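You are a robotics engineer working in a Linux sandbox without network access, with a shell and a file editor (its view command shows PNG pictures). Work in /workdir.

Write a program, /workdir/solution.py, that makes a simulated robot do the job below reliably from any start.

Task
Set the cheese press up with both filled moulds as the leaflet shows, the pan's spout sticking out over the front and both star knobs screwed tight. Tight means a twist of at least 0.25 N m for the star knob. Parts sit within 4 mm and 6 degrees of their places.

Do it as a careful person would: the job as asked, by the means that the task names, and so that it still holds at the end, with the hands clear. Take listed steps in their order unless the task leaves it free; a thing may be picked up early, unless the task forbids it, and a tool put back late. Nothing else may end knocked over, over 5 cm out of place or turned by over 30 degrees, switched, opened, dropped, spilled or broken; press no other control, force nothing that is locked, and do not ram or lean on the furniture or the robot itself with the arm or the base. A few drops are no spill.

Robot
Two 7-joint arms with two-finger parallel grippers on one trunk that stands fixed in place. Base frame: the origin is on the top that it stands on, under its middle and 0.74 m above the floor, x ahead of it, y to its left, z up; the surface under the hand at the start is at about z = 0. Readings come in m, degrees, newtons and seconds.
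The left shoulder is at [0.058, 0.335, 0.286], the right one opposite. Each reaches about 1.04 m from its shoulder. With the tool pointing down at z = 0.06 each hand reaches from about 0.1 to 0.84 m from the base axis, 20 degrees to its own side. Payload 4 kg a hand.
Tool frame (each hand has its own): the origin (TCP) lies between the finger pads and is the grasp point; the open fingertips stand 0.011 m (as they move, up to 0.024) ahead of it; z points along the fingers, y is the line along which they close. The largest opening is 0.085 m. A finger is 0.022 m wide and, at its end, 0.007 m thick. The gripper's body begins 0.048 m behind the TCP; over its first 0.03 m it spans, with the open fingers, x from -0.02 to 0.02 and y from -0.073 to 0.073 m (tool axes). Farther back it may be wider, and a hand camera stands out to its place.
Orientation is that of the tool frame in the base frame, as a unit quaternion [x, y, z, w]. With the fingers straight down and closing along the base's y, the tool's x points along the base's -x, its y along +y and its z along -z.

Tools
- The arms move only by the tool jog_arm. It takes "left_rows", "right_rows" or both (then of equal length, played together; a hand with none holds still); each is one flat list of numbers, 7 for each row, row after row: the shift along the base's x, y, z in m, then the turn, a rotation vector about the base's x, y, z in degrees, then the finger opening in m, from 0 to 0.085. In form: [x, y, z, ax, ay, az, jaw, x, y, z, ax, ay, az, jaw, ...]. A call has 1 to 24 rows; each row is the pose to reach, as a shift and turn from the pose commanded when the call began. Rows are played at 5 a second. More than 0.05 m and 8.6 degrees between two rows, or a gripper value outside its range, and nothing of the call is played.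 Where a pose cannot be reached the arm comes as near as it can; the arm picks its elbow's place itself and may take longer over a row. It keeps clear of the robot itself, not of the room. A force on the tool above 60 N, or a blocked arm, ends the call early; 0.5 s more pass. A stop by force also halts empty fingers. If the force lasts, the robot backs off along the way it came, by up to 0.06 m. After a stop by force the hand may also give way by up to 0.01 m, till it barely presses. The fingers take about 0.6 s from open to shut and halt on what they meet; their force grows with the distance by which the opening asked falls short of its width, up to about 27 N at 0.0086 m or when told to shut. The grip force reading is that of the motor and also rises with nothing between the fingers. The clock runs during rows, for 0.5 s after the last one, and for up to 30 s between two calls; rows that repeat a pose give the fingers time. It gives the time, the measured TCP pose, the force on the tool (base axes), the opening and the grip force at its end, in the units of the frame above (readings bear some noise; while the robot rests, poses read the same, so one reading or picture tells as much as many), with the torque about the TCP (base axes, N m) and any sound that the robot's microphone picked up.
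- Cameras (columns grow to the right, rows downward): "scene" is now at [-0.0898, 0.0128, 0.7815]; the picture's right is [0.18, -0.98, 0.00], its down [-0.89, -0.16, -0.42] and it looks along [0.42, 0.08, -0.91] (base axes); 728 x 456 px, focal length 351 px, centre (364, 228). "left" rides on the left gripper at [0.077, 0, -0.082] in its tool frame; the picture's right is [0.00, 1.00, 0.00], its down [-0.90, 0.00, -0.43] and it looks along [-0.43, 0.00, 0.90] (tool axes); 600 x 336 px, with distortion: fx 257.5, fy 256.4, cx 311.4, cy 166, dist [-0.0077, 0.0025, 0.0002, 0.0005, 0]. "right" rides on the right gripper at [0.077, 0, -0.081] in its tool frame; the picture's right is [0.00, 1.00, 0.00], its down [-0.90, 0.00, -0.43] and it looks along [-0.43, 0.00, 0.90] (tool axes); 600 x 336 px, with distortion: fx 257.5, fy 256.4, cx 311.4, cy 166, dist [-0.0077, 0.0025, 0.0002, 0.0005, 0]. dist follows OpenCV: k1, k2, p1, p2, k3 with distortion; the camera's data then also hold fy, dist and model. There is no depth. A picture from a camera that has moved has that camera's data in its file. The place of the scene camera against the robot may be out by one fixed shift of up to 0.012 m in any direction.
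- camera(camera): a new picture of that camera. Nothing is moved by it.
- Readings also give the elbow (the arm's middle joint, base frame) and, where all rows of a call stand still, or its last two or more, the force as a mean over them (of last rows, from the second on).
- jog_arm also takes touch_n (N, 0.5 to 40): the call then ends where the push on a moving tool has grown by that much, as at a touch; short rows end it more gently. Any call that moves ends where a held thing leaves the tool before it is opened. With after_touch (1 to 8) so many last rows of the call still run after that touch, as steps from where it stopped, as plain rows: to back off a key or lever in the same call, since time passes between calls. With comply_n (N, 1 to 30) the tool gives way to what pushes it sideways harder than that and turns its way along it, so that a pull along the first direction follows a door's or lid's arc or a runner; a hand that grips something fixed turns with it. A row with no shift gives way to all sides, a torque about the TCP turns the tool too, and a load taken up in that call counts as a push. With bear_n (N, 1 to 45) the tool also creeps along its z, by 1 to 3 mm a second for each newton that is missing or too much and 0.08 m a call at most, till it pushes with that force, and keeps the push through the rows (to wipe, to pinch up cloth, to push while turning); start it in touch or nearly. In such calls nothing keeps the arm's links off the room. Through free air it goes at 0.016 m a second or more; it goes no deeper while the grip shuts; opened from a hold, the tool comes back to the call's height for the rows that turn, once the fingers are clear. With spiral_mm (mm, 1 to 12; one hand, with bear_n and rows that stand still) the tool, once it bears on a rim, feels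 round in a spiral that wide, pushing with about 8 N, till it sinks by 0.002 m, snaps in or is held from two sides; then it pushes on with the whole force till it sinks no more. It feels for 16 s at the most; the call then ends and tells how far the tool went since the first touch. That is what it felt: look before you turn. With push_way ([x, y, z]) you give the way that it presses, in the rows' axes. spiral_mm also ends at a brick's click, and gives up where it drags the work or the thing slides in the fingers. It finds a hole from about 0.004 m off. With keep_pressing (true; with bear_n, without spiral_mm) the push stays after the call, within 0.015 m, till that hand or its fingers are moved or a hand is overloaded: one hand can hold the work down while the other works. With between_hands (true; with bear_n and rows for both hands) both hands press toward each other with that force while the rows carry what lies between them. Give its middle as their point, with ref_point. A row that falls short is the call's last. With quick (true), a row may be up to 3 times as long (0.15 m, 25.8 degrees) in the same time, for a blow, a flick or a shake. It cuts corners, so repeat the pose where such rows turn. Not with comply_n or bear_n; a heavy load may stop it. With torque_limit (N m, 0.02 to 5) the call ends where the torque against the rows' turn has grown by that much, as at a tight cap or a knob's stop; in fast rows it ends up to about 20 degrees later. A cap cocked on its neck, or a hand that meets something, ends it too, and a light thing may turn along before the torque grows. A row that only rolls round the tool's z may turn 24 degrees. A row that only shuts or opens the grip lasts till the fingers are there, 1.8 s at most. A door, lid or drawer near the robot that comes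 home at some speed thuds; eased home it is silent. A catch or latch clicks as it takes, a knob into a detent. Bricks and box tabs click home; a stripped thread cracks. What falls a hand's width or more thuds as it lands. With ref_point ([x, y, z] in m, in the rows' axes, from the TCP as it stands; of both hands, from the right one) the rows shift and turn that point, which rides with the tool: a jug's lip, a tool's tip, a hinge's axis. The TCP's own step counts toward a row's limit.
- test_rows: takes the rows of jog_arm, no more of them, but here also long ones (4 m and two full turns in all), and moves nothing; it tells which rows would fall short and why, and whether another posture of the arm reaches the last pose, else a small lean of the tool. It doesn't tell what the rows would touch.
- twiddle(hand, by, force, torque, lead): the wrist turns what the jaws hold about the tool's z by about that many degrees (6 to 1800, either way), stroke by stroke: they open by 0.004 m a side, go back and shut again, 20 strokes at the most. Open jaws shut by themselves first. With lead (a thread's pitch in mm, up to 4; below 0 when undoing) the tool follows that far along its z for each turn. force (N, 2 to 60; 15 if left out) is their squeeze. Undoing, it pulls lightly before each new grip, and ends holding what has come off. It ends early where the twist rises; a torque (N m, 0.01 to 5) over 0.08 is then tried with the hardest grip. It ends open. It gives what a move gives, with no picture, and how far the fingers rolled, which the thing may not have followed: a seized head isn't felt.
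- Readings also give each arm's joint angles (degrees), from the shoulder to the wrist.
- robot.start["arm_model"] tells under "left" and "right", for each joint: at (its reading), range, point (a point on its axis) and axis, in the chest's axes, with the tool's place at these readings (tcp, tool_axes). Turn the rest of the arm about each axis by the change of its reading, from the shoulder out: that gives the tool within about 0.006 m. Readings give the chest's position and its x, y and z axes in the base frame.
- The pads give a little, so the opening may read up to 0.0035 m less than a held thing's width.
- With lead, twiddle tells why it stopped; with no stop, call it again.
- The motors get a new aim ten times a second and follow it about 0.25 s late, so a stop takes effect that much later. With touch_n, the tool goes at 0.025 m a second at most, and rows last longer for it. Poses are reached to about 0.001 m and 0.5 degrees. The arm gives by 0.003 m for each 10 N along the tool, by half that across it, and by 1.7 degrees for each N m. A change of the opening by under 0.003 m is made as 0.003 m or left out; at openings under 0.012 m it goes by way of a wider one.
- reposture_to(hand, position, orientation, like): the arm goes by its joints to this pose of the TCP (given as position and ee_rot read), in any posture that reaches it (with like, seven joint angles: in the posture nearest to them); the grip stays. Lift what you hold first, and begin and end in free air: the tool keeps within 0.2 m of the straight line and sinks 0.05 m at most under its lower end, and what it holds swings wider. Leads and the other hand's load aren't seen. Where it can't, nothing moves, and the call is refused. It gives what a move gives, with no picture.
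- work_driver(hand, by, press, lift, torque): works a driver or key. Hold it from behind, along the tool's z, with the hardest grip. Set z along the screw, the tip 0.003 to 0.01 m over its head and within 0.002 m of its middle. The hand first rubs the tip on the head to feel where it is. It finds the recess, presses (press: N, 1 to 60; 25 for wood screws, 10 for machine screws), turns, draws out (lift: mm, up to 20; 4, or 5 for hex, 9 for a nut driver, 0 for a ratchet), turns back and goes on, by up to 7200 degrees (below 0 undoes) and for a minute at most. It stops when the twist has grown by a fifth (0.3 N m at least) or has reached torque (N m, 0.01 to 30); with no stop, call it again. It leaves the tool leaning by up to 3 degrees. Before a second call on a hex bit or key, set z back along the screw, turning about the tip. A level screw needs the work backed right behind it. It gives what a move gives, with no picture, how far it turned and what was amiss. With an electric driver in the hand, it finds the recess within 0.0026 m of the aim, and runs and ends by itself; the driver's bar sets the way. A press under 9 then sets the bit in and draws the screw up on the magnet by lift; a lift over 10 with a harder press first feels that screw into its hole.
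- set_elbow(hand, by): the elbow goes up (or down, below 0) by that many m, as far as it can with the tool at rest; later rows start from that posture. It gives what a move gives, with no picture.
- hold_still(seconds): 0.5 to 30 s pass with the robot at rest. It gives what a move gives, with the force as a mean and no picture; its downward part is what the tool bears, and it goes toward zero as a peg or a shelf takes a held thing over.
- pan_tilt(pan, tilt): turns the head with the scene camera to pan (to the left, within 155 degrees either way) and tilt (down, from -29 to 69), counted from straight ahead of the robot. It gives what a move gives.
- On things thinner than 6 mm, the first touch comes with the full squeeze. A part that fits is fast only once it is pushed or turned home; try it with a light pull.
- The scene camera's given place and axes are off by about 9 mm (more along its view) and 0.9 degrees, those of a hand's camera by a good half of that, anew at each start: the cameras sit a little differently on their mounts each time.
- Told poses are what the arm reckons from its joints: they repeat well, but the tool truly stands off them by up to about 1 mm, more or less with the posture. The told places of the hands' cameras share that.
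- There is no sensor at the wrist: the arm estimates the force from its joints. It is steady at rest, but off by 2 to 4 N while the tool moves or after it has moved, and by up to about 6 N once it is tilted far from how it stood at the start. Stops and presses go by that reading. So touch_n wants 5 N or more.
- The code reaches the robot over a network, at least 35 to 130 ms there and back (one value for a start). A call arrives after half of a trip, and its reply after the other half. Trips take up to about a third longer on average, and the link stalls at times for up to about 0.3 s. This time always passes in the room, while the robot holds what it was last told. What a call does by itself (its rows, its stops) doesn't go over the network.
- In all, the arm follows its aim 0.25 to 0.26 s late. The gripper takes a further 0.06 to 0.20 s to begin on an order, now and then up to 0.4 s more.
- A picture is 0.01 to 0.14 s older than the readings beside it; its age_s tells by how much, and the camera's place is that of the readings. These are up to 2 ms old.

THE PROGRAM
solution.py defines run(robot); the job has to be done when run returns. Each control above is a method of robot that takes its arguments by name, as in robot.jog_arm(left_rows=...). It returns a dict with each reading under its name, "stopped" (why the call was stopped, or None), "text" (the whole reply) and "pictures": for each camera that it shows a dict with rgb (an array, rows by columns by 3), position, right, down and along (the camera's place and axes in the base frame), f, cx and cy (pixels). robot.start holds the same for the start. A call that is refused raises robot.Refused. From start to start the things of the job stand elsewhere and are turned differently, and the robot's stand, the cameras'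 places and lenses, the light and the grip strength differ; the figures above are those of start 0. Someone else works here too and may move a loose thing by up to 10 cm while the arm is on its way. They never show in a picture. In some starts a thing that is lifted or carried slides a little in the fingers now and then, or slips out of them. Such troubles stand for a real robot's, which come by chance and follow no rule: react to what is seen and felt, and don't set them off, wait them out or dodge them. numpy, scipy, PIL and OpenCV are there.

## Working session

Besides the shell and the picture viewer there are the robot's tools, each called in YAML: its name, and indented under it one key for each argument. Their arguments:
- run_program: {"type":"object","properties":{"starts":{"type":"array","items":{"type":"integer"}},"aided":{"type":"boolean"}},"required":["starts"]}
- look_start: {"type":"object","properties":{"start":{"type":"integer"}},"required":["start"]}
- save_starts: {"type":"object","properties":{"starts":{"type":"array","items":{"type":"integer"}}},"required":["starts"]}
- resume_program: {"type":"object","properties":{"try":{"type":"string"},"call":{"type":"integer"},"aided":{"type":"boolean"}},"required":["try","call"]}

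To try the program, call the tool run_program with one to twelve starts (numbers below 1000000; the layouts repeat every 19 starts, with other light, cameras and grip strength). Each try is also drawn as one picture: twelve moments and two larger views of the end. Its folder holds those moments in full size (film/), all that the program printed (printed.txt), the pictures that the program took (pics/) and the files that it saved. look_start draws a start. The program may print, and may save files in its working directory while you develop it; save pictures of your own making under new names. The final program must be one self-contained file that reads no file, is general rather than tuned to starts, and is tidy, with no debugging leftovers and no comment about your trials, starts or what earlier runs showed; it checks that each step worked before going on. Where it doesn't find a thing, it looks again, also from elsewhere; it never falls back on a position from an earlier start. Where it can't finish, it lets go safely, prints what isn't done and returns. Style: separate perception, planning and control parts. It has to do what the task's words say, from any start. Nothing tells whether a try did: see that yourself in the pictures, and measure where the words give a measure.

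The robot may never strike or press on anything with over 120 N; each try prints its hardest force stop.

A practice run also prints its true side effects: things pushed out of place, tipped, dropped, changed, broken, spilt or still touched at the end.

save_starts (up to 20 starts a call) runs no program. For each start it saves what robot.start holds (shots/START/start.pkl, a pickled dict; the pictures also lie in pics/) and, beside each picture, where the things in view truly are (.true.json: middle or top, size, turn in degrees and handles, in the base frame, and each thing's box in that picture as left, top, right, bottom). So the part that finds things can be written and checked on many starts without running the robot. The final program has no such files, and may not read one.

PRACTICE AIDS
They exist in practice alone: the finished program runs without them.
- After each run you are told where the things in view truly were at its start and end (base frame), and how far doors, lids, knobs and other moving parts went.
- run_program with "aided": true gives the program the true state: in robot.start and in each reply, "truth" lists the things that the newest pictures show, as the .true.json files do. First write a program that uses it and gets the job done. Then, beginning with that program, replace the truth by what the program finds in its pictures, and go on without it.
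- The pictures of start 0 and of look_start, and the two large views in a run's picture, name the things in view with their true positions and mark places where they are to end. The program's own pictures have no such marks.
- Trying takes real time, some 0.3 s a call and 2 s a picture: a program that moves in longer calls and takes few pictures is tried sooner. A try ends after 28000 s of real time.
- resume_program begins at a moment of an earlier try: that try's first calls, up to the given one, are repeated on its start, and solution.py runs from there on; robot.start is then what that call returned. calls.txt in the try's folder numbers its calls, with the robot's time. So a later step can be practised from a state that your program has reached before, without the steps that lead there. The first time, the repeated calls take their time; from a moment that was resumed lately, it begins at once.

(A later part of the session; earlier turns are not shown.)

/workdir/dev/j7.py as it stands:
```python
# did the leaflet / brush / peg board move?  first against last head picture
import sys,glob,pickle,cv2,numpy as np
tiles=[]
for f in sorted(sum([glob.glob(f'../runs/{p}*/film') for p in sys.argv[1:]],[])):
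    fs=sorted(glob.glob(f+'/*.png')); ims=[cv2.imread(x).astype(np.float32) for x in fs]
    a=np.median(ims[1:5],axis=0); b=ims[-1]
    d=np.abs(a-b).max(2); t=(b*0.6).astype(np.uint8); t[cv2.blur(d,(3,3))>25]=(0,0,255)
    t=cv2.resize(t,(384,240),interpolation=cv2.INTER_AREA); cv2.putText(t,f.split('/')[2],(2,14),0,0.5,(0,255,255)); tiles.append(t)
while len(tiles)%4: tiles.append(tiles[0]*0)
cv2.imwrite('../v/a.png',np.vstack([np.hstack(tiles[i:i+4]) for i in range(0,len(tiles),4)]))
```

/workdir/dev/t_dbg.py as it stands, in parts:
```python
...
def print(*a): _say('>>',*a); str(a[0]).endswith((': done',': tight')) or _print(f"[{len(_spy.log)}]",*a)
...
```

run_program:
  starts: [162,163,164,165,166,167,168,169,170,171,172,173]

```text
start 162: the program ran to its end; ended at 1252 s after 670 calls; force stops 0; side effects: none; picture: runs/034_start162/film.png
truly, at the start (base frame, m): whey pan middle [0.16, 0.077, 0.011], turned -97.0 degrees; draining grid middle [0.377, 0.178, 0.015], turned -73.0 degrees; filled cheese mould middle [0.231, -0.403, 0.031], turned -70.0 degrees; wooden follower middle [0.404, -0.386, 0.02], turned 94.0 degrees; thick washer middle [0.433, -0.259, 0.011], turned -141.0 degrees; filled cheese mould middle [0.317, -0.582, 0.031], turned 25.0 degrees; wooden follower middle [0.523, -0.452, 0.02], turned -177.0 degrees; thick washer middle [0.466, -0.088, 0.003], turned 47.0 degrees; press beam middle [0.587, 0.136, 0.011], turned -99.0 degrees; star knob middle [0.528, -0.231, 0.022], turned -87.0 degrees; star knob middle [0.514, -0.3, 0.022], turned -90.0 degrees; leaflet middle [0.683, -0.287, 0.133], turned -91.0 degrees; scrubbing brush middle [0.719, -0.687, 0.042], turned -70.0 degrees
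truly, at the end (base frame, m): whey pan middle [0.3, -0.15, 0.041], turned -90.0 degrees; draining grid middle [0.315, -0.151, 0.049], turned -90.0 degrees; filled cheese mould middle [0.316, -0.206, 0.071], turned -59.0 degrees; wooden follower middle [0.315, -0.094, 0.098], turned 138.0 degrees; filled cheese mould middle [0.315, -0.094, 0.071], turned 115.0 degrees; wooden follower middle [0.316, -0.205, 0.098], turned -133.0 degrees; thick washer middle [0.315, -0.01, 0.144], turned 62.0 degrees; press beam middle [0.315, -0.15, 0.13], turned -90.0 degrees; star knob middle [0.316, -0.011, 0.16], turned 41.0 degrees; star knob middle [0.315, -0.292, 0.16], turned 0.0 degrees
whey pan: done
draining grid: done
cheese mould: done
cheese mould: it is not where it was
cheese mould: done
follower: done
follower: done
beam: done
washer: done
washer: done
star knob: done
star knob: done
star knob: tight
star knob: tight
The press is set up.

start 163: the program ran to its end; ended at 1173 s after 640 calls; force stops 0; side effects: none; picture: runs/034_start163/film.png
truly, at the start (base frame, m): whey pan middle [0.243, 0.39, 0.011], turned -85.0 degrees; draining grid middle [0.409, 0.361, 0.015], turned -100.0 degrees; filled cheese mould middle [0.275, -0.219, 0.031], turned -85.0 degrees; wooden follower middle [0.47, -0.274, 0.02], turned 3.0 degrees; thick washer middle [0.551, -0.184, 0.003], turned -158.0 degrees; filled cheese mould middle [0.187, -0.354, 0.031], turned -74.0 degrees; wooden follower middle [0.376, -0.334, 0.02], turned 91.0 degrees; thick washer middle [0.12, -0.138, 0.003], turned 15.0 degrees; press beam middle [0.551, 0.384, 0.011], turned 90.0 degrees; star knob middle [0.475, -0.036, 0.022], turned -91.0 degrees; star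 knob middle [0.514, -0.1, 0.022], turned -90.0 degrees; leaflet middle [0.69, -0.046, 0.133], turned -92.0 degrees
truly, at the end (base frame, m): whey pan middle [0.301, 0.049, 0.041], turned -90.0 degrees; draining grid middle [0.315, 0.05, 0.049], turned -90.0 degrees; filled cheese mould middle [0.317, 0.106, 0.071], turned -55.0 degrees; wooden follower middle [0.316, 0.106, 0.098], turned 63.0 degrees; thick washer middle [0.316, 0.19, 0.144], turned -143.0 degrees; filled cheese mould middle [0.316, -0.006, 0.071], turned -44.0 degrees; wooden follower middle [0.316, -0.006, 0.098], turned 134.0 degrees; press beam middle [0.315, 0.05, 0.13], turned 90.0 degrees; star knob middle [0.315, -0.092, 0.16], turned -8.0 degrees; star knob middle [0.315, 0.188, 0.16], turned 0.0 degrees
whey pan: done
draining grid: done
cheese mould: done
cheese mould: it is not where it was
cheese mould: done
follower: done
follower: done
beam: done
washer: done
washer: done
star knob: done
star knob: done
star knob: tight
star knob: tight
The press is set up.

start 164: the program ran to its end; ended at 1165 s after 623 calls; force stops 0; side effects: none; picture: runs/034_start164/film.png
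truly, at the start (base frame, m): whey pan middle [0.298, 0.486, 0.011], turned -78.0 degrees; draining grid middle [0.469, 0.419, 0.015], turned 87.0 degrees; filled cheese mould middle [0.382, -0.079, 0.031], turned -72.0 degrees; wooden follower middle [0.347, -0.337, 0.02], turned -23.0 degrees; thick washer middle [0.114, 0.129, 0.003], turned 91.0 degrees; filled cheese mould middle [0.152, -0.162, 0.031], turned -99.0 degrees; wooden follower middle [0.519, -0.239, 0.02], turned 134.0 degrees; thick washer middle [0.425, 0.061, 0.01], turned 21.0 degrees; press beam middle [0.584, 0.486, 0.011], turned 94.0 degrees; star knob middle [0.519, 0.039, 0.022], turned -168.0 degrees; star knob middle [0.506, -0.106, 0.014], turned 18.0 degrees; leaflet middle [0.677, 0.054, 0.133], turned -90.0 degrees
truly, at the end (base frame, m): whey pan middle [0.302, 0.151, 0.041], turned -90.0 degrees; draining grid middle [0.316, 0.151, 0.049], turned 90.0 degrees; filled cheese mould middle [0.316, 0.207, 0.071], turned -42.0 degrees; wooden follower middle [0.316, 0.094, 0.098], turned 36.0 degrees; thick washer middle [0.315, 0.011, 0.144], turned 60.0 degrees; filled cheese mould middle [0.317, 0.094, 0.071], turned -115.0 degrees; wooden follower middle [0.316, 0.207, 0.098], turned -167.0 degrees; press beam middle [0.315, 0.15, 0.13], turned 90.0 degrees; star knob middle [0.313, 0.01, 0.16], turned -104.0 degrees; star knob middle [0.316, 0.291, 0.16], turned 134.0 degrees
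whey pan: done
draining grid: done
cheese mould: done
cheese mould: done
follower: done
follower: done
beam: done
washer: done
washer: done
star knob: done
star knob: done
star knob: tight
star knob: tight
The press is set up.

start 165: the program ran to its end; ended at 1341 s after 716 calls; force stops 0; side effects: none; picture: runs/034_start165/film.png
truly, at the start (base frame, m): whey pan middle [0.303, 0.275, 0.011], turned -98.0 degrees; draining grid middle [0.531, 0.342, 0.015], turned -117.0 degrees; filled cheese mould middle [0.252, -0.294, 0.031], turned 149.0 degrees; wooden follower middle [0.389, -0.309, 0.02], turned -53.0 degrees; thick washer middle [0.181, -0.029, 0.003], turned -156.0 degrees; filled cheese mould middle [0.242, -0.453, 0.031], turned -97.0 degrees; wooden follower middle [0.435, -0.454, 0.02], turned 153.0 degrees; thick washer middle [0.521, -0.013, 0.003], turned -37.0 degrees; press beam middle [0.586, 0.127, 0.011], turned -178.0 degrees; star knob middle [0.488, -0.155, 0.022], turned -89.0 degrees; star knob middle [0.522, -0.275, 0.014], turned -87.0 degrees; leaflet middle [0.675, -0.221, 0.133], turned -95.0 degrees
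truly, at the end (base frame, m): whey pan middle [0.301, -0.05, 0.041], turned -90.0 degrees; draining grid middle [0.316, -0.051, 0.049], turned -90.0 degrees; filled cheese mould middle [0.316, 0.005, 0.071], turned 164.0 degrees; wooden follower middle [0.315, 0.005, 0.098], turned -9.0 degrees; filled cheese mould middle [0.316, -0.106, 0.071], turned -20.0 degrees; wooden follower middle [0.315, -0.107, 0.098], turned -146.0 degrees; thick washer middle [0.315, -0.19, 0.144], turned -36.0 degrees; press beam middle [0.315, -0.051, 0.13], turned 90.0 degrees; star knob middle [0.314, -0.191, 0.16], turned -38.0 degrees; star knob middle [0.316, 0.088, 0.16], turned 16.0 degrees
whey pan: done
draining grid: done
cheese mould: done
cheese mould: done
follower: the follower slipped out of the right hand
follower: done
follower: done
beam: the beam slipped out of the left hand
beam: done
washer: done
washer: done
star knob: done
star knob: done
star knob: tight
star knob: tight
The press is set up.

start 166: the program ran to its end; ended at 1145 s after 611 calls; force stops 0; side effects: none; picture: runs/034_start166/film.png
truly, at the start (base frame, m): whey pan middle [0.196, 0.548, 0.011], turned -109.0 degrees; draining grid middle [0.459, 0.647, 0.015], turned 158.0 degrees; filled cheese mould middle [0.152, 0.099, 0.031], turned -112.0 degrees; wooden follower middle [0.323, -0.053, 0.02], turned -59.0 degrees; thick washer middle [0.433, 0.356, 0.003], turned -168.0 degrees; filled cheese mould middle [0.167, -0.041, 0.031], turned -83.0 degrees; wooden follower middle [0.495, -0.169, 0.02], turned 21.0 degrees; thick washer middle [0.477, -0.059, 0.003], turned 37.0 degrees; press beam middle [0.559, 0.463, 0.011], turned -2.0 degrees; star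 knob middle [0.48, 0.16, 0.022], turned -83.0 degrees; star knob middle [0.425, 0.013, 0.014], turned -89.0 degrees; leaflet middle [0.671, 0.114, 0.133], turned -93.0 degrees
truly, at the end (base frame, m): whey pan middle [0.302, 0.249, 0.041], turned -90.0 degrees; draining grid middle [0.317, 0.25, 0.049], turned 90.0 degrees; filled cheese mould middle [0.318, 0.306, 0.071], turned -51.0 degrees; wooden follower middle [0.317, 0.307, 0.098], turned -14.0 degrees; filled cheese mould middle [0.317, 0.195, 0.071], turned -84.0 degrees; wooden follower middle [0.316, 0.196, 0.098], turned 35.0 degrees; press beam middle [0.316, 0.251, 0.13], turned -90.0 degrees; star knob middle [0.315, 0.388, 0.16], turned -3.0 degrees; star knob middle [0.314, 0.108, 0.16], turned -18.0 degrees
whey pan: done
draining grid: done
cheese mould: done
cheese mould: done
follower: done
follower: done
beam: done
washer: done
washer: done
star knob: done
star knob: done
star knob: tight
star knob: tight
The press is set up.

start 167: the program ran to its end; ended at 1255 s after 681 calls; force stops 0; side effects: none; picture: runs/034_start167/film.png
truly, at the start (base frame, m): whey pan middle [0.243, 0.419, 0.011], turned -66.0 degrees; draining grid middle [0.456, 0.339, 0.015], turned -91.0 degrees; filled cheese mould middle [0.316, -0.163, 0.031], turned -3.0 degrees; wooden follower middle [0.47, -0.265, 0.02], turned -171.0 degrees; thick washer middle [0.634, 0.185, 0.003], turned 177.0 degrees; filled cheese mould middle [0.255, -0.351, 0.031], turned -71.0 degrees; wooden follower middle [0.438, -0.413, 0.02], turned -145.0 degrees; thick washer middle [0.513, 0.117, 0.003], turned -143.0 degrees; press beam middle [0.556, 0.352, 0.011], turned -90.0 degrees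; star knob middle [0.494, -0.02, 0.022], turned -90.0 degrees; star knob middle [0.484, -0.092, 0.022], turned 120.0 degrees; leaflet middle [0.67, -0.095, 0.133], turned -89.0 degrees
truly, at the end (base frame, m): whey pan middle [0.301, 0.049, 0.041], turned -90.0 degrees; draining grid middle [0.315, 0.05, 0.049], turned -90.0 degrees; filled cheese mould middle [0.316, 0.107, 0.071], turned 23.0 degrees; wooden follower middle [0.316, 0.107, 0.098], turned -126.0 degrees; filled cheese mould middle [0.314, -0.005, 0.071], turned -13.0 degrees; wooden follower middle [0.315, -0.004, 0.098], turned -85.0 degrees; press beam middle [0.315, 0.051, 0.13], turned -90.0 degrees; star knob middle [0.315, 0.188, 0.16], turned 4.0 degrees; star knob middle [0.314, -0.089, 0.16], turned -146.0 degrees
whey pan: done
draining grid: the draining grid slipped out of the left hand
draining grid: done
cheese mould: done
cheese mould: done
follower: done
follower: done
beam: done
washer: done
washer: done
star knob: done
star knob: done
star knob: tight
star knob: tight
The press is set up.

start 168: the program ran to its end; ended at 1157 s after 623 calls; force stops 0; side effects: none; picture: runs/034_start168/film.png
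truly, at the start (base frame, m): whey pan middle [0.186, 0.546, 0.011], turned -125.0 degrees; draining grid middle [0.404, 0.607, 0.015], turned -92.0 degrees; filled cheese mould middle [0.153, 0.07, 0.031], turned 166.0 degrees; wooden follower middle [0.345, -0.02, 0.02], turned -25.0 degrees; thick washer middle [0.468, 0.366, 0.003], turned -13.0 degrees; filled cheese mould middle [0.176, -0.127, 0.031], turned -77.0 degrees; wooden follower middle [0.517, -0.085, 0.02], turned 107.0 degrees; thick washer middle [0.435, 0.303, 0.003], turned -173.0 degrees; press beam middle [0.601, 0.618, 0.011], turned 107.0 degrees; star knob middle [0.508, 0.164, 0.022], turned -168.0 degrees; star knob middle [0.514, 0.1, 0.022], turned -90.0 degrees; leaflet middle [0.68, 0.113, 0.133], turned -90.0 degrees
truly, at the end (base frame, m): whey pan middle [0.301, 0.249, 0.041], turned -90.0 degrees; draining grid middle [0.316, 0.25, 0.049], turned -90.0 degrees; filled cheese mould middle [0.316, 0.307, 0.071], turned -133.0 degrees; wooden follower middle [0.315, 0.306, 0.098], turned 20.0 degrees; filled cheese mould middle [0.317, 0.195, 0.071], turned -66.0 degrees; wooden follower middle [0.316, 0.194, 0.098], turned 122.0 degrees; press beam middle [0.314, 0.25, 0.13], turned 90.0 degrees; star knob middle [0.313, 0.389, 0.16], turned -72.0 degrees; star knob middle [0.315, 0.108, 0.16], turned -17.0 degrees
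whey pan: done
draining grid: done
cheese mould: done
cheese mould: done
follower: done
follower: done
beam: done
washer: done
washer: done
star knob: done
star knob: done
star knob: tight
star knob: tight
The press is set up.

start 169: the program ran to its end; ended at 1291 s after 683 calls; force stops 0; side effects: none; picture: runs/034_start169/film.png
truly, at the start (base frame, m): whey pan middle [0.298, 0.383, 0.011], turned -96.0 degrees; draining grid middle [0.573, 0.381, 0.015], turned -169.0 degrees; filled cheese mould middle [0.306, -0.198, 0.031], turned 61.0 degrees; wooden follower middle [0.428, -0.225, 0.02], turned -8.0 degrees; thick washer middle [0.551, -0.217, 0.003], turned -141.0 degrees; filled cheese mould middle [0.331, -0.376, 0.031], turned -107.0 degrees; wooden follower middle [0.464, -0.407, 0.02], turned 180.0 degrees; thick washer middle [0.2, -0.142, 0.003], turned 38.0 degrees; press beam middle [0.565, 0.198, 0.011], turned -3.0 degrees; star knob middle [0.484, -0.013, 0.022], turned 25.0 degrees; star knob middle [0.523, -0.085, 0.022], turned -91.0 degrees; leaflet middle [0.696, -0.074, 0.133], turned -90.0 degrees
truly, at the end (base frame, m): whey pan middle [0.301, 0.05, 0.041], turned -90.0 degrees; draining grid middle [0.316, 0.049, 0.049], turned 90.0 degrees; filled cheese mould middle [0.316, 0.105, 0.071], turned 110.0 degrees; wooden follower middle [0.315, 0.106, 0.098], turned 37.0 degrees; filled cheese mould middle [0.316, -0.006, 0.071], turned -45.0 degrees; wooden follower middle [0.316, -0.006, 0.098], turned -121.0 degrees; press beam middle [0.316, 0.05, 0.13], turned -90.0 degrees; star knob middle [0.317, -0.09, 0.16], turned 101.0 degrees; star knob middle [0.315, 0.188, 0.16], turned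 3.0 degrees
whey pan: done
draining grid: done
cheese mould: the cheese mould slipped out of the right hand
cheese mould: done
cheese mould: done
follower: done
follower: done
beam: done
washer: done
washer: done
star knob: done
star knob: done
star knob: tight
star knob: tight
The press is set up.

start 170: the program ran to its end; ended at 1282 s after 676 calls; force stops 0; side effects: none; picture: runs/034_start170/film.png
truly, at the start (base frame, m): whey pan middle [0.246, 0.381, 0.011], turned -109.0 degrees; draining grid middle [0.46, 0.272, 0.015], turned 80.0 degrees; filled cheese mould middle [0.347, -0.198, 0.031], turned -81.0 degrees; wooden follower middle [0.163, 0.019, 0.02], turned 149.0 degrees; thick washer middle [0.201, -0.073, 0.003], turned -64.0 degrees; filled cheese mould middle [0.199, -0.299, 0.031], turned -178.0 degrees; wooden follower middle [0.312, -0.365, 0.02], turned -103.0 degrees; thick washer middle [0.46, 0.077, 0.003], turned -113.0 degrees; press beam middle [0.671, 0.356, 0.011], turned -106.0 degrees; star knob middle [0.512, -0.046, 0.022], turned -121.0 degrees; star knob middle [0.492, -0.134, 0.022], turned -74.0 degrees
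truly, at the end (base frame, m): whey pan middle [0.301, 0.051, 0.041], turned -89.0 degrees; draining grid middle [0.316, 0.051, 0.049], turned 91.0 degrees; filled cheese mould middle [0.315, 0.106, 0.071], turned -50.0 degrees; wooden follower middle [0.315, 0.106, 0.098], turned 179.0 degrees; thick washer middle [0.316, 0.19, 0.144], turned -30.0 degrees; filled cheese mould middle [0.316, -0.005, 0.071], turned -148.0 degrees; wooden follower middle [0.316, -0.005, 0.098], turned -44.0 degrees; press beam middle [0.315, 0.05, 0.13], turned -90.0 degrees; star knob middle [0.313, 0.189, 0.16], turned -74.0 degrees; star knob middle [0.315, -0.092, 0.16], turned -1.0 degrees
whey pan: done
draining grid: done
cheese mould: done
cheese mould: done
follower: the follower slipped out of the left hand
follower: done
follower: done
beam: done
washer: done
washer: done
star knob: done
star knob: done
star knob: tight
star knob: tight
The press is set up.

start 171: the program ran to its end; ended at 1189 s after 629 calls; force stops 0; side effects: none; picture: runs/034_start171/film.png
truly, at the start (base frame, m): whey pan middle [0.25, 0.357, 0.011], turned -96.0 degrees; draining grid middle [0.419, 0.244, 0.015], turned -91.0 degrees; filled cheese mould middle [0.102, -0.147, 0.031], turned -96.0 degrees; wooden follower middle [0.47, -0.324, 0.02], turned -178.0 degrees; thick washer middle [0.47, 0.037, 0.003], turned -53.0 degrees; filled cheese mould middle [0.181, -0.385, 0.031], turned -87.0 degrees; wooden follower middle [0.291, -0.262, 0.02], turned -80.0 degrees; thick washer middle [0.396, 0.064, 0.003], turned 69.0 degrees; press beam middle [0.597, 0.243, 0.011], turned 105.0 degrees; star knob middle [0.464, -0.07, 0.022], turned -90.0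 degrees; star knob middle [0.434, -0.14, 0.022], turned -85.0 degrees; leaflet middle [0.636, -0.192, 0.133], turned -87.0 degrees
truly, at the end (base frame, m): whey pan middle [0.25, 0.0, 0.041], turned -90.0 degrees; draining grid middle [0.266, -0.001, 0.049], turned -90.0 degrees; filled cheese mould middle [0.267, 0.055, 0.071], turned -68.0 degrees; wooden follower middle [0.267, 0.056, 0.098], turned -118.0 degrees; filled cheese mould middle [0.266, -0.056, 0.071], turned -73.0 degrees; wooden follower middle [0.266, -0.055, 0.098], turned -49.0 degrees; press beam middle [0.266, 0.0, 0.13], turned 90.0 degrees; star knob middle [0.264, 0.138, 0.16], turned -18.0 degrees; star knob middle [0.265, -0.142, 0.16], turned -5.0 degrees
whey pan: done
draining grid: done
cheese mould: done
cheese mould: done
follower: done
follower: done
beam: done
washer: done
washer: done
star knob: done
star knob: done
star knob: tight
star knob: tight
The press is set up.

start 172: the program ran to its end; ended at 1238 s after 681 calls; force stops 0; side effects: none; picture: runs/034_start172/film.png
truly, at the start (base frame, m): whey pan middle [0.212, 0.261, 0.011], turned -80.0 degrees; draining grid middle [0.409, 0.272, 0.015], turned -105.0 degrees; filled cheese mould middle [0.262, -0.299, 0.031], turned -40.0 degrees; wooden follower middle [0.487, -0.433, 0.02], turned 170.0 degrees; thick washer middle [0.354, -0.35, 0.003], turned 9.0 degrees; filled cheese mould middle [0.259, -0.466, 0.031], turned -53.0 degrees; wooden follower middle [0.386, -0.257, 0.02], turned -90.0 degrees; thick washer middle [0.47, -0.022, 0.003], turned 172.0 degrees; press beam middle [0.614, 0.217, 0.011], turned 111.0 degrees; star knob middle [0.521, -0.134, 0.022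], turned -133.0 degrees; star knob middle [0.487, -0.229, 0.022], turned 114.0 degrees; leaflet middle [0.685, -0.183, 0.133], turned -92.0 degrees
truly, at the end (base frame, m): whey pan middle [0.301, -0.051, 0.041], turned -90.0 degrees; draining grid middle [0.316, -0.051, 0.049], turned -90.0 degrees; filled cheese mould middle [0.316, -0.106, 0.071], turned -26.0 degrees; wooden follower middle [0.315, -0.106, 0.098], turned -146.0 degrees; filled cheese mould middle [0.316, 0.006, 0.071], turned 24.0 degrees; wooden follower middle [0.315, 0.006, 0.098], turned -41.0 degrees; press beam middle [0.315, -0.051, 0.13], turned 90.0 degrees; star knob middle [0.314, 0.089, 0.16], turned -56.0 degrees; star knob middle [0.315, -0.188, 0.16], turned -166.0 degrees
whey pan: done
draining grid: done
cheese mould: it is not where it was
cheese mould: done
cheese mould: done
follower: done
follower: done
beam: done
washer: done
washer: done
star knob: done
star knob: done
star knob: tight
star knob: tight
The press is set up.

start 173: the program ran to its end; ended at 1199 s after 640 calls; force stops 0; side effects: none; picture: runs/034_start173/film.png
truly, at the start (base frame, m): whey pan middle [0.222, 0.397, 0.011], turned -96.0 degrees; draining grid middle [0.45, 0.4, 0.015], turned -24.0 degrees; filled cheese mould middle [0.173, -0.217, 0.031], turned -1.0 degrees; wooden follower middle [0.423, -0.231, 0.02], turned -116.0 degrees; thick washer middle [0.132, 0.0, 0.003], turned -158.0 degrees; filled cheese mould middle [0.285, -0.37, 0.031], turned -68.0 degrees; wooden follower middle [0.441, -0.403, 0.02], turned -111.0 degrees; thick washer middle [0.421, -0.133, 0.008], turned -112.0 degrees; press beam middle [0.607, 0.171, 0.011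], turned 4.0 degrees; star knob middle [0.483, -0.035, 0.022], turned -92.0 degrees; star knob middle [0.491, -0.104, 0.022], turned -90.0 degrees; leaflet middle [0.678, -0.127, 0.133], turned -93.0 degrees; scrubbing brush middle [0.719, -0.487, 0.042], turned -70.0 degrees
truly, at the end (base frame, m): whey pan middle [0.301, 0.05, 0.041], turned -90.0 degrees; draining grid middle [0.316, 0.05, 0.049], turned -90.0 degrees; filled cheese mould middle [0.316, -0.006, 0.071], turned 31.0 degrees; wooden follower middle [0.317, 0.106, 0.098], turned -71.0 degrees; filled cheese mould middle [0.318, 0.106, 0.071], turned 4.0 degrees; wooden follower middle [0.316, -0.006, 0.098], turned -51.0 degrees; press beam middle [0.315, 0.049, 0.13], turned -90.0 degrees; star knob middle [0.315, 0.188, 0.16], turned -12.0 degrees; star knob middle [0.315, -0.092, 0.16], turned -4.0 degrees
whey pan: done
draining grid: done
cheese mould: done
cheese mould: done
follower: done
follower: done
beam: done
washer: done
washer: done
star knob: done
star knob: done
star knob: tight
star knob: tight
The press is set up.
```

```bash
cd /workdir/dev && cmp ../solution.py ../runs/034_start162/solution.py && echo same && ls ../runs/034_start162 ../runs/034_start162/film && ls ../runs/034_start162/pics | tail -8 && tail -12 ../runs/034_start162/calls.txt | cut -c1-220 && python j7.py 034
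```

```text
same
../runs/034_start162:
calls.txt
film
film.png
pics
printed.txt
solution.py

../runs/034_start162/film:
00_0s.png
01_66s.png
02_143s.png
03_242s.png
04_349s.png
05_472s.png
06_533s.png
07_646s.png
08_816s.png
09_1057s.png
10_1150s.png
11_1252s.png
681_scene.json
681_scene.png
698_right.json
698_right.png
703_right.json
703_right.png
705_scene.json
705_scene.png
659 1234.5 s hold_still
660 1234.5 s camera
661 1234.8 s test_rows
662 1236.6 s jog_arm
663 1237.8 s jog_arm
664 1238.8 s hold_still
665 1238.9 s camera
666 1240.0 s hold_still
667 1240.1 s camera
668 1242.1 s test_rows
669 1246.2 s jog_arm
670 1252.4 s reposture_to
```

View /workdir/v/a.png

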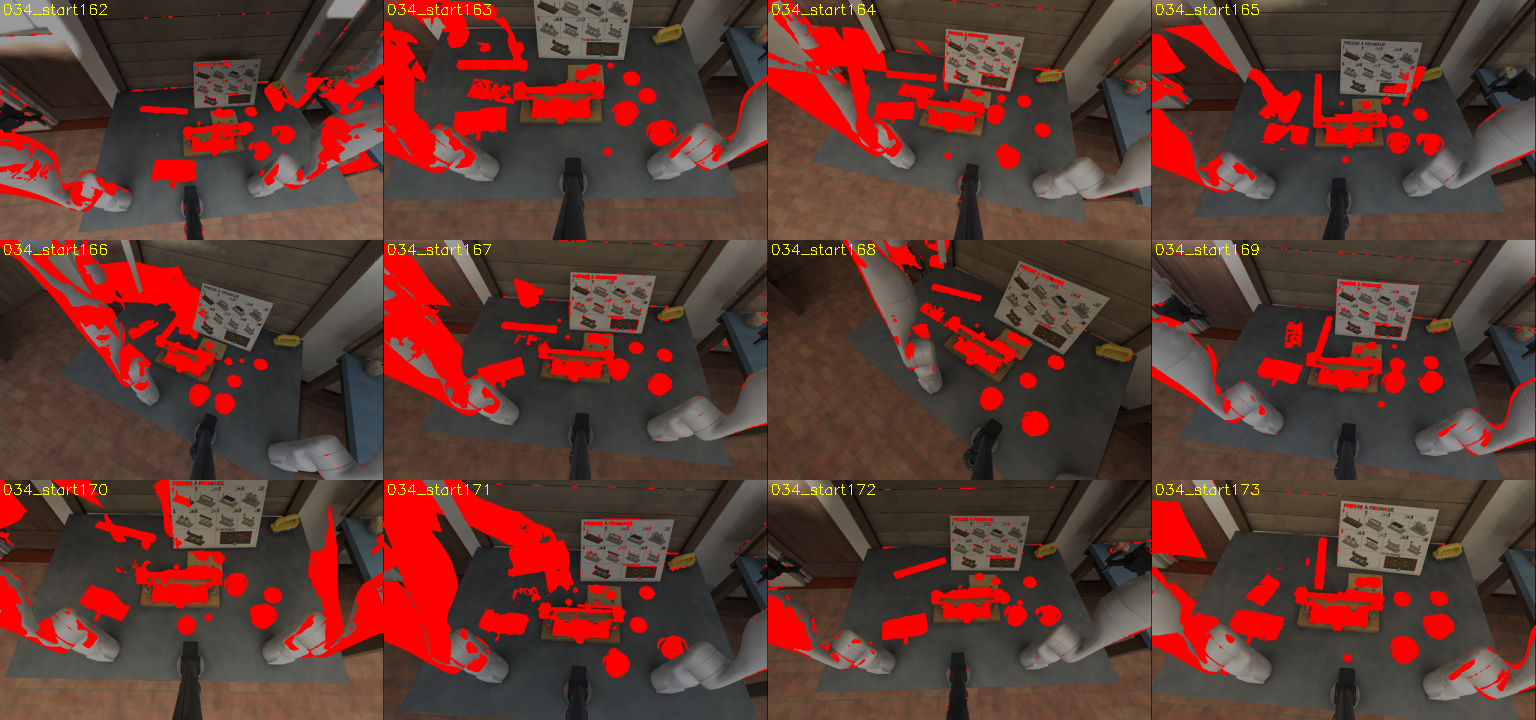

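View /workdir/runs/034_start165/film.png

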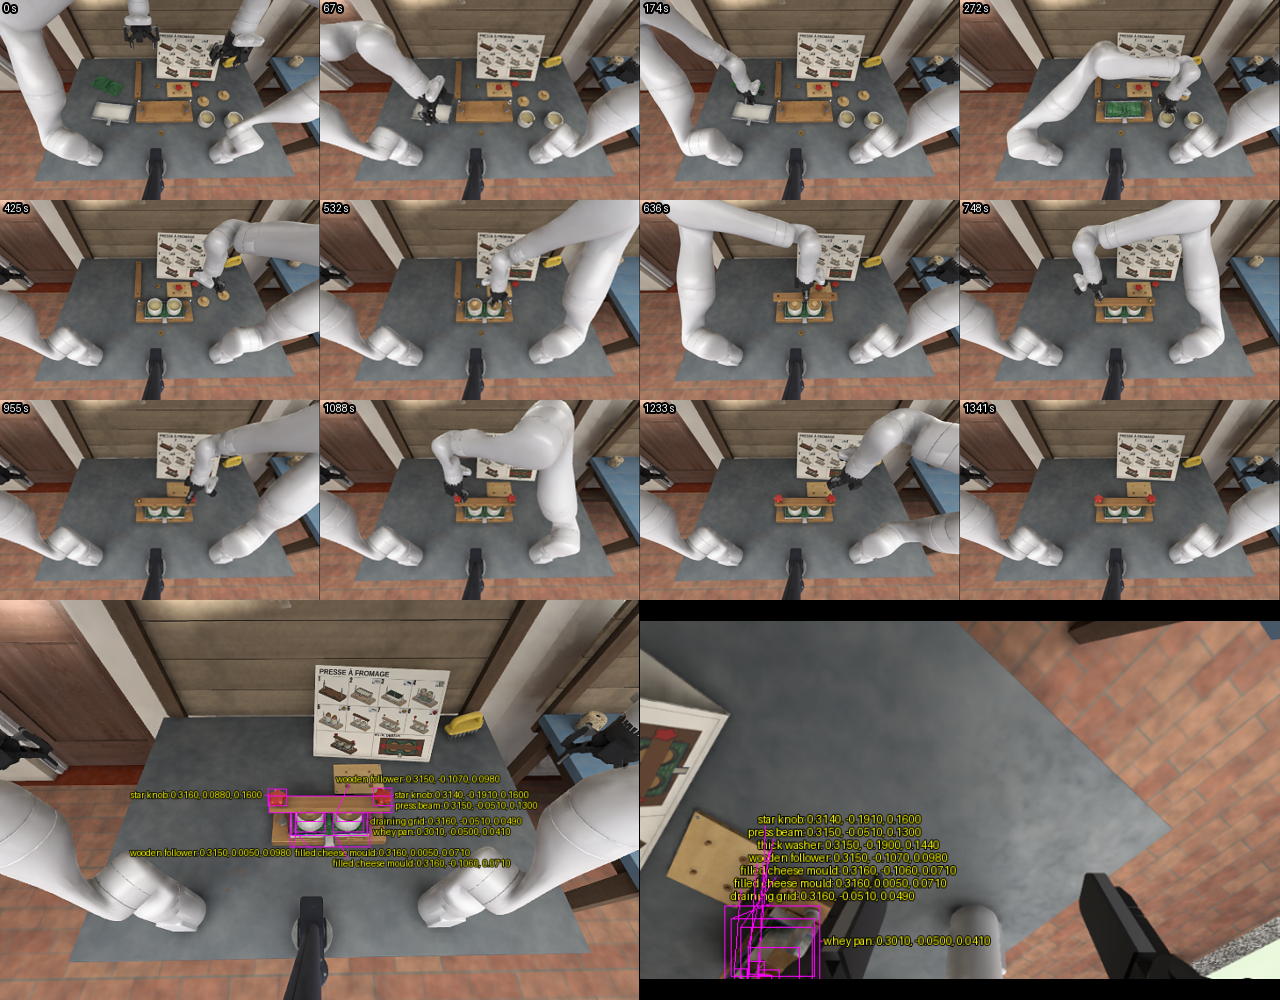

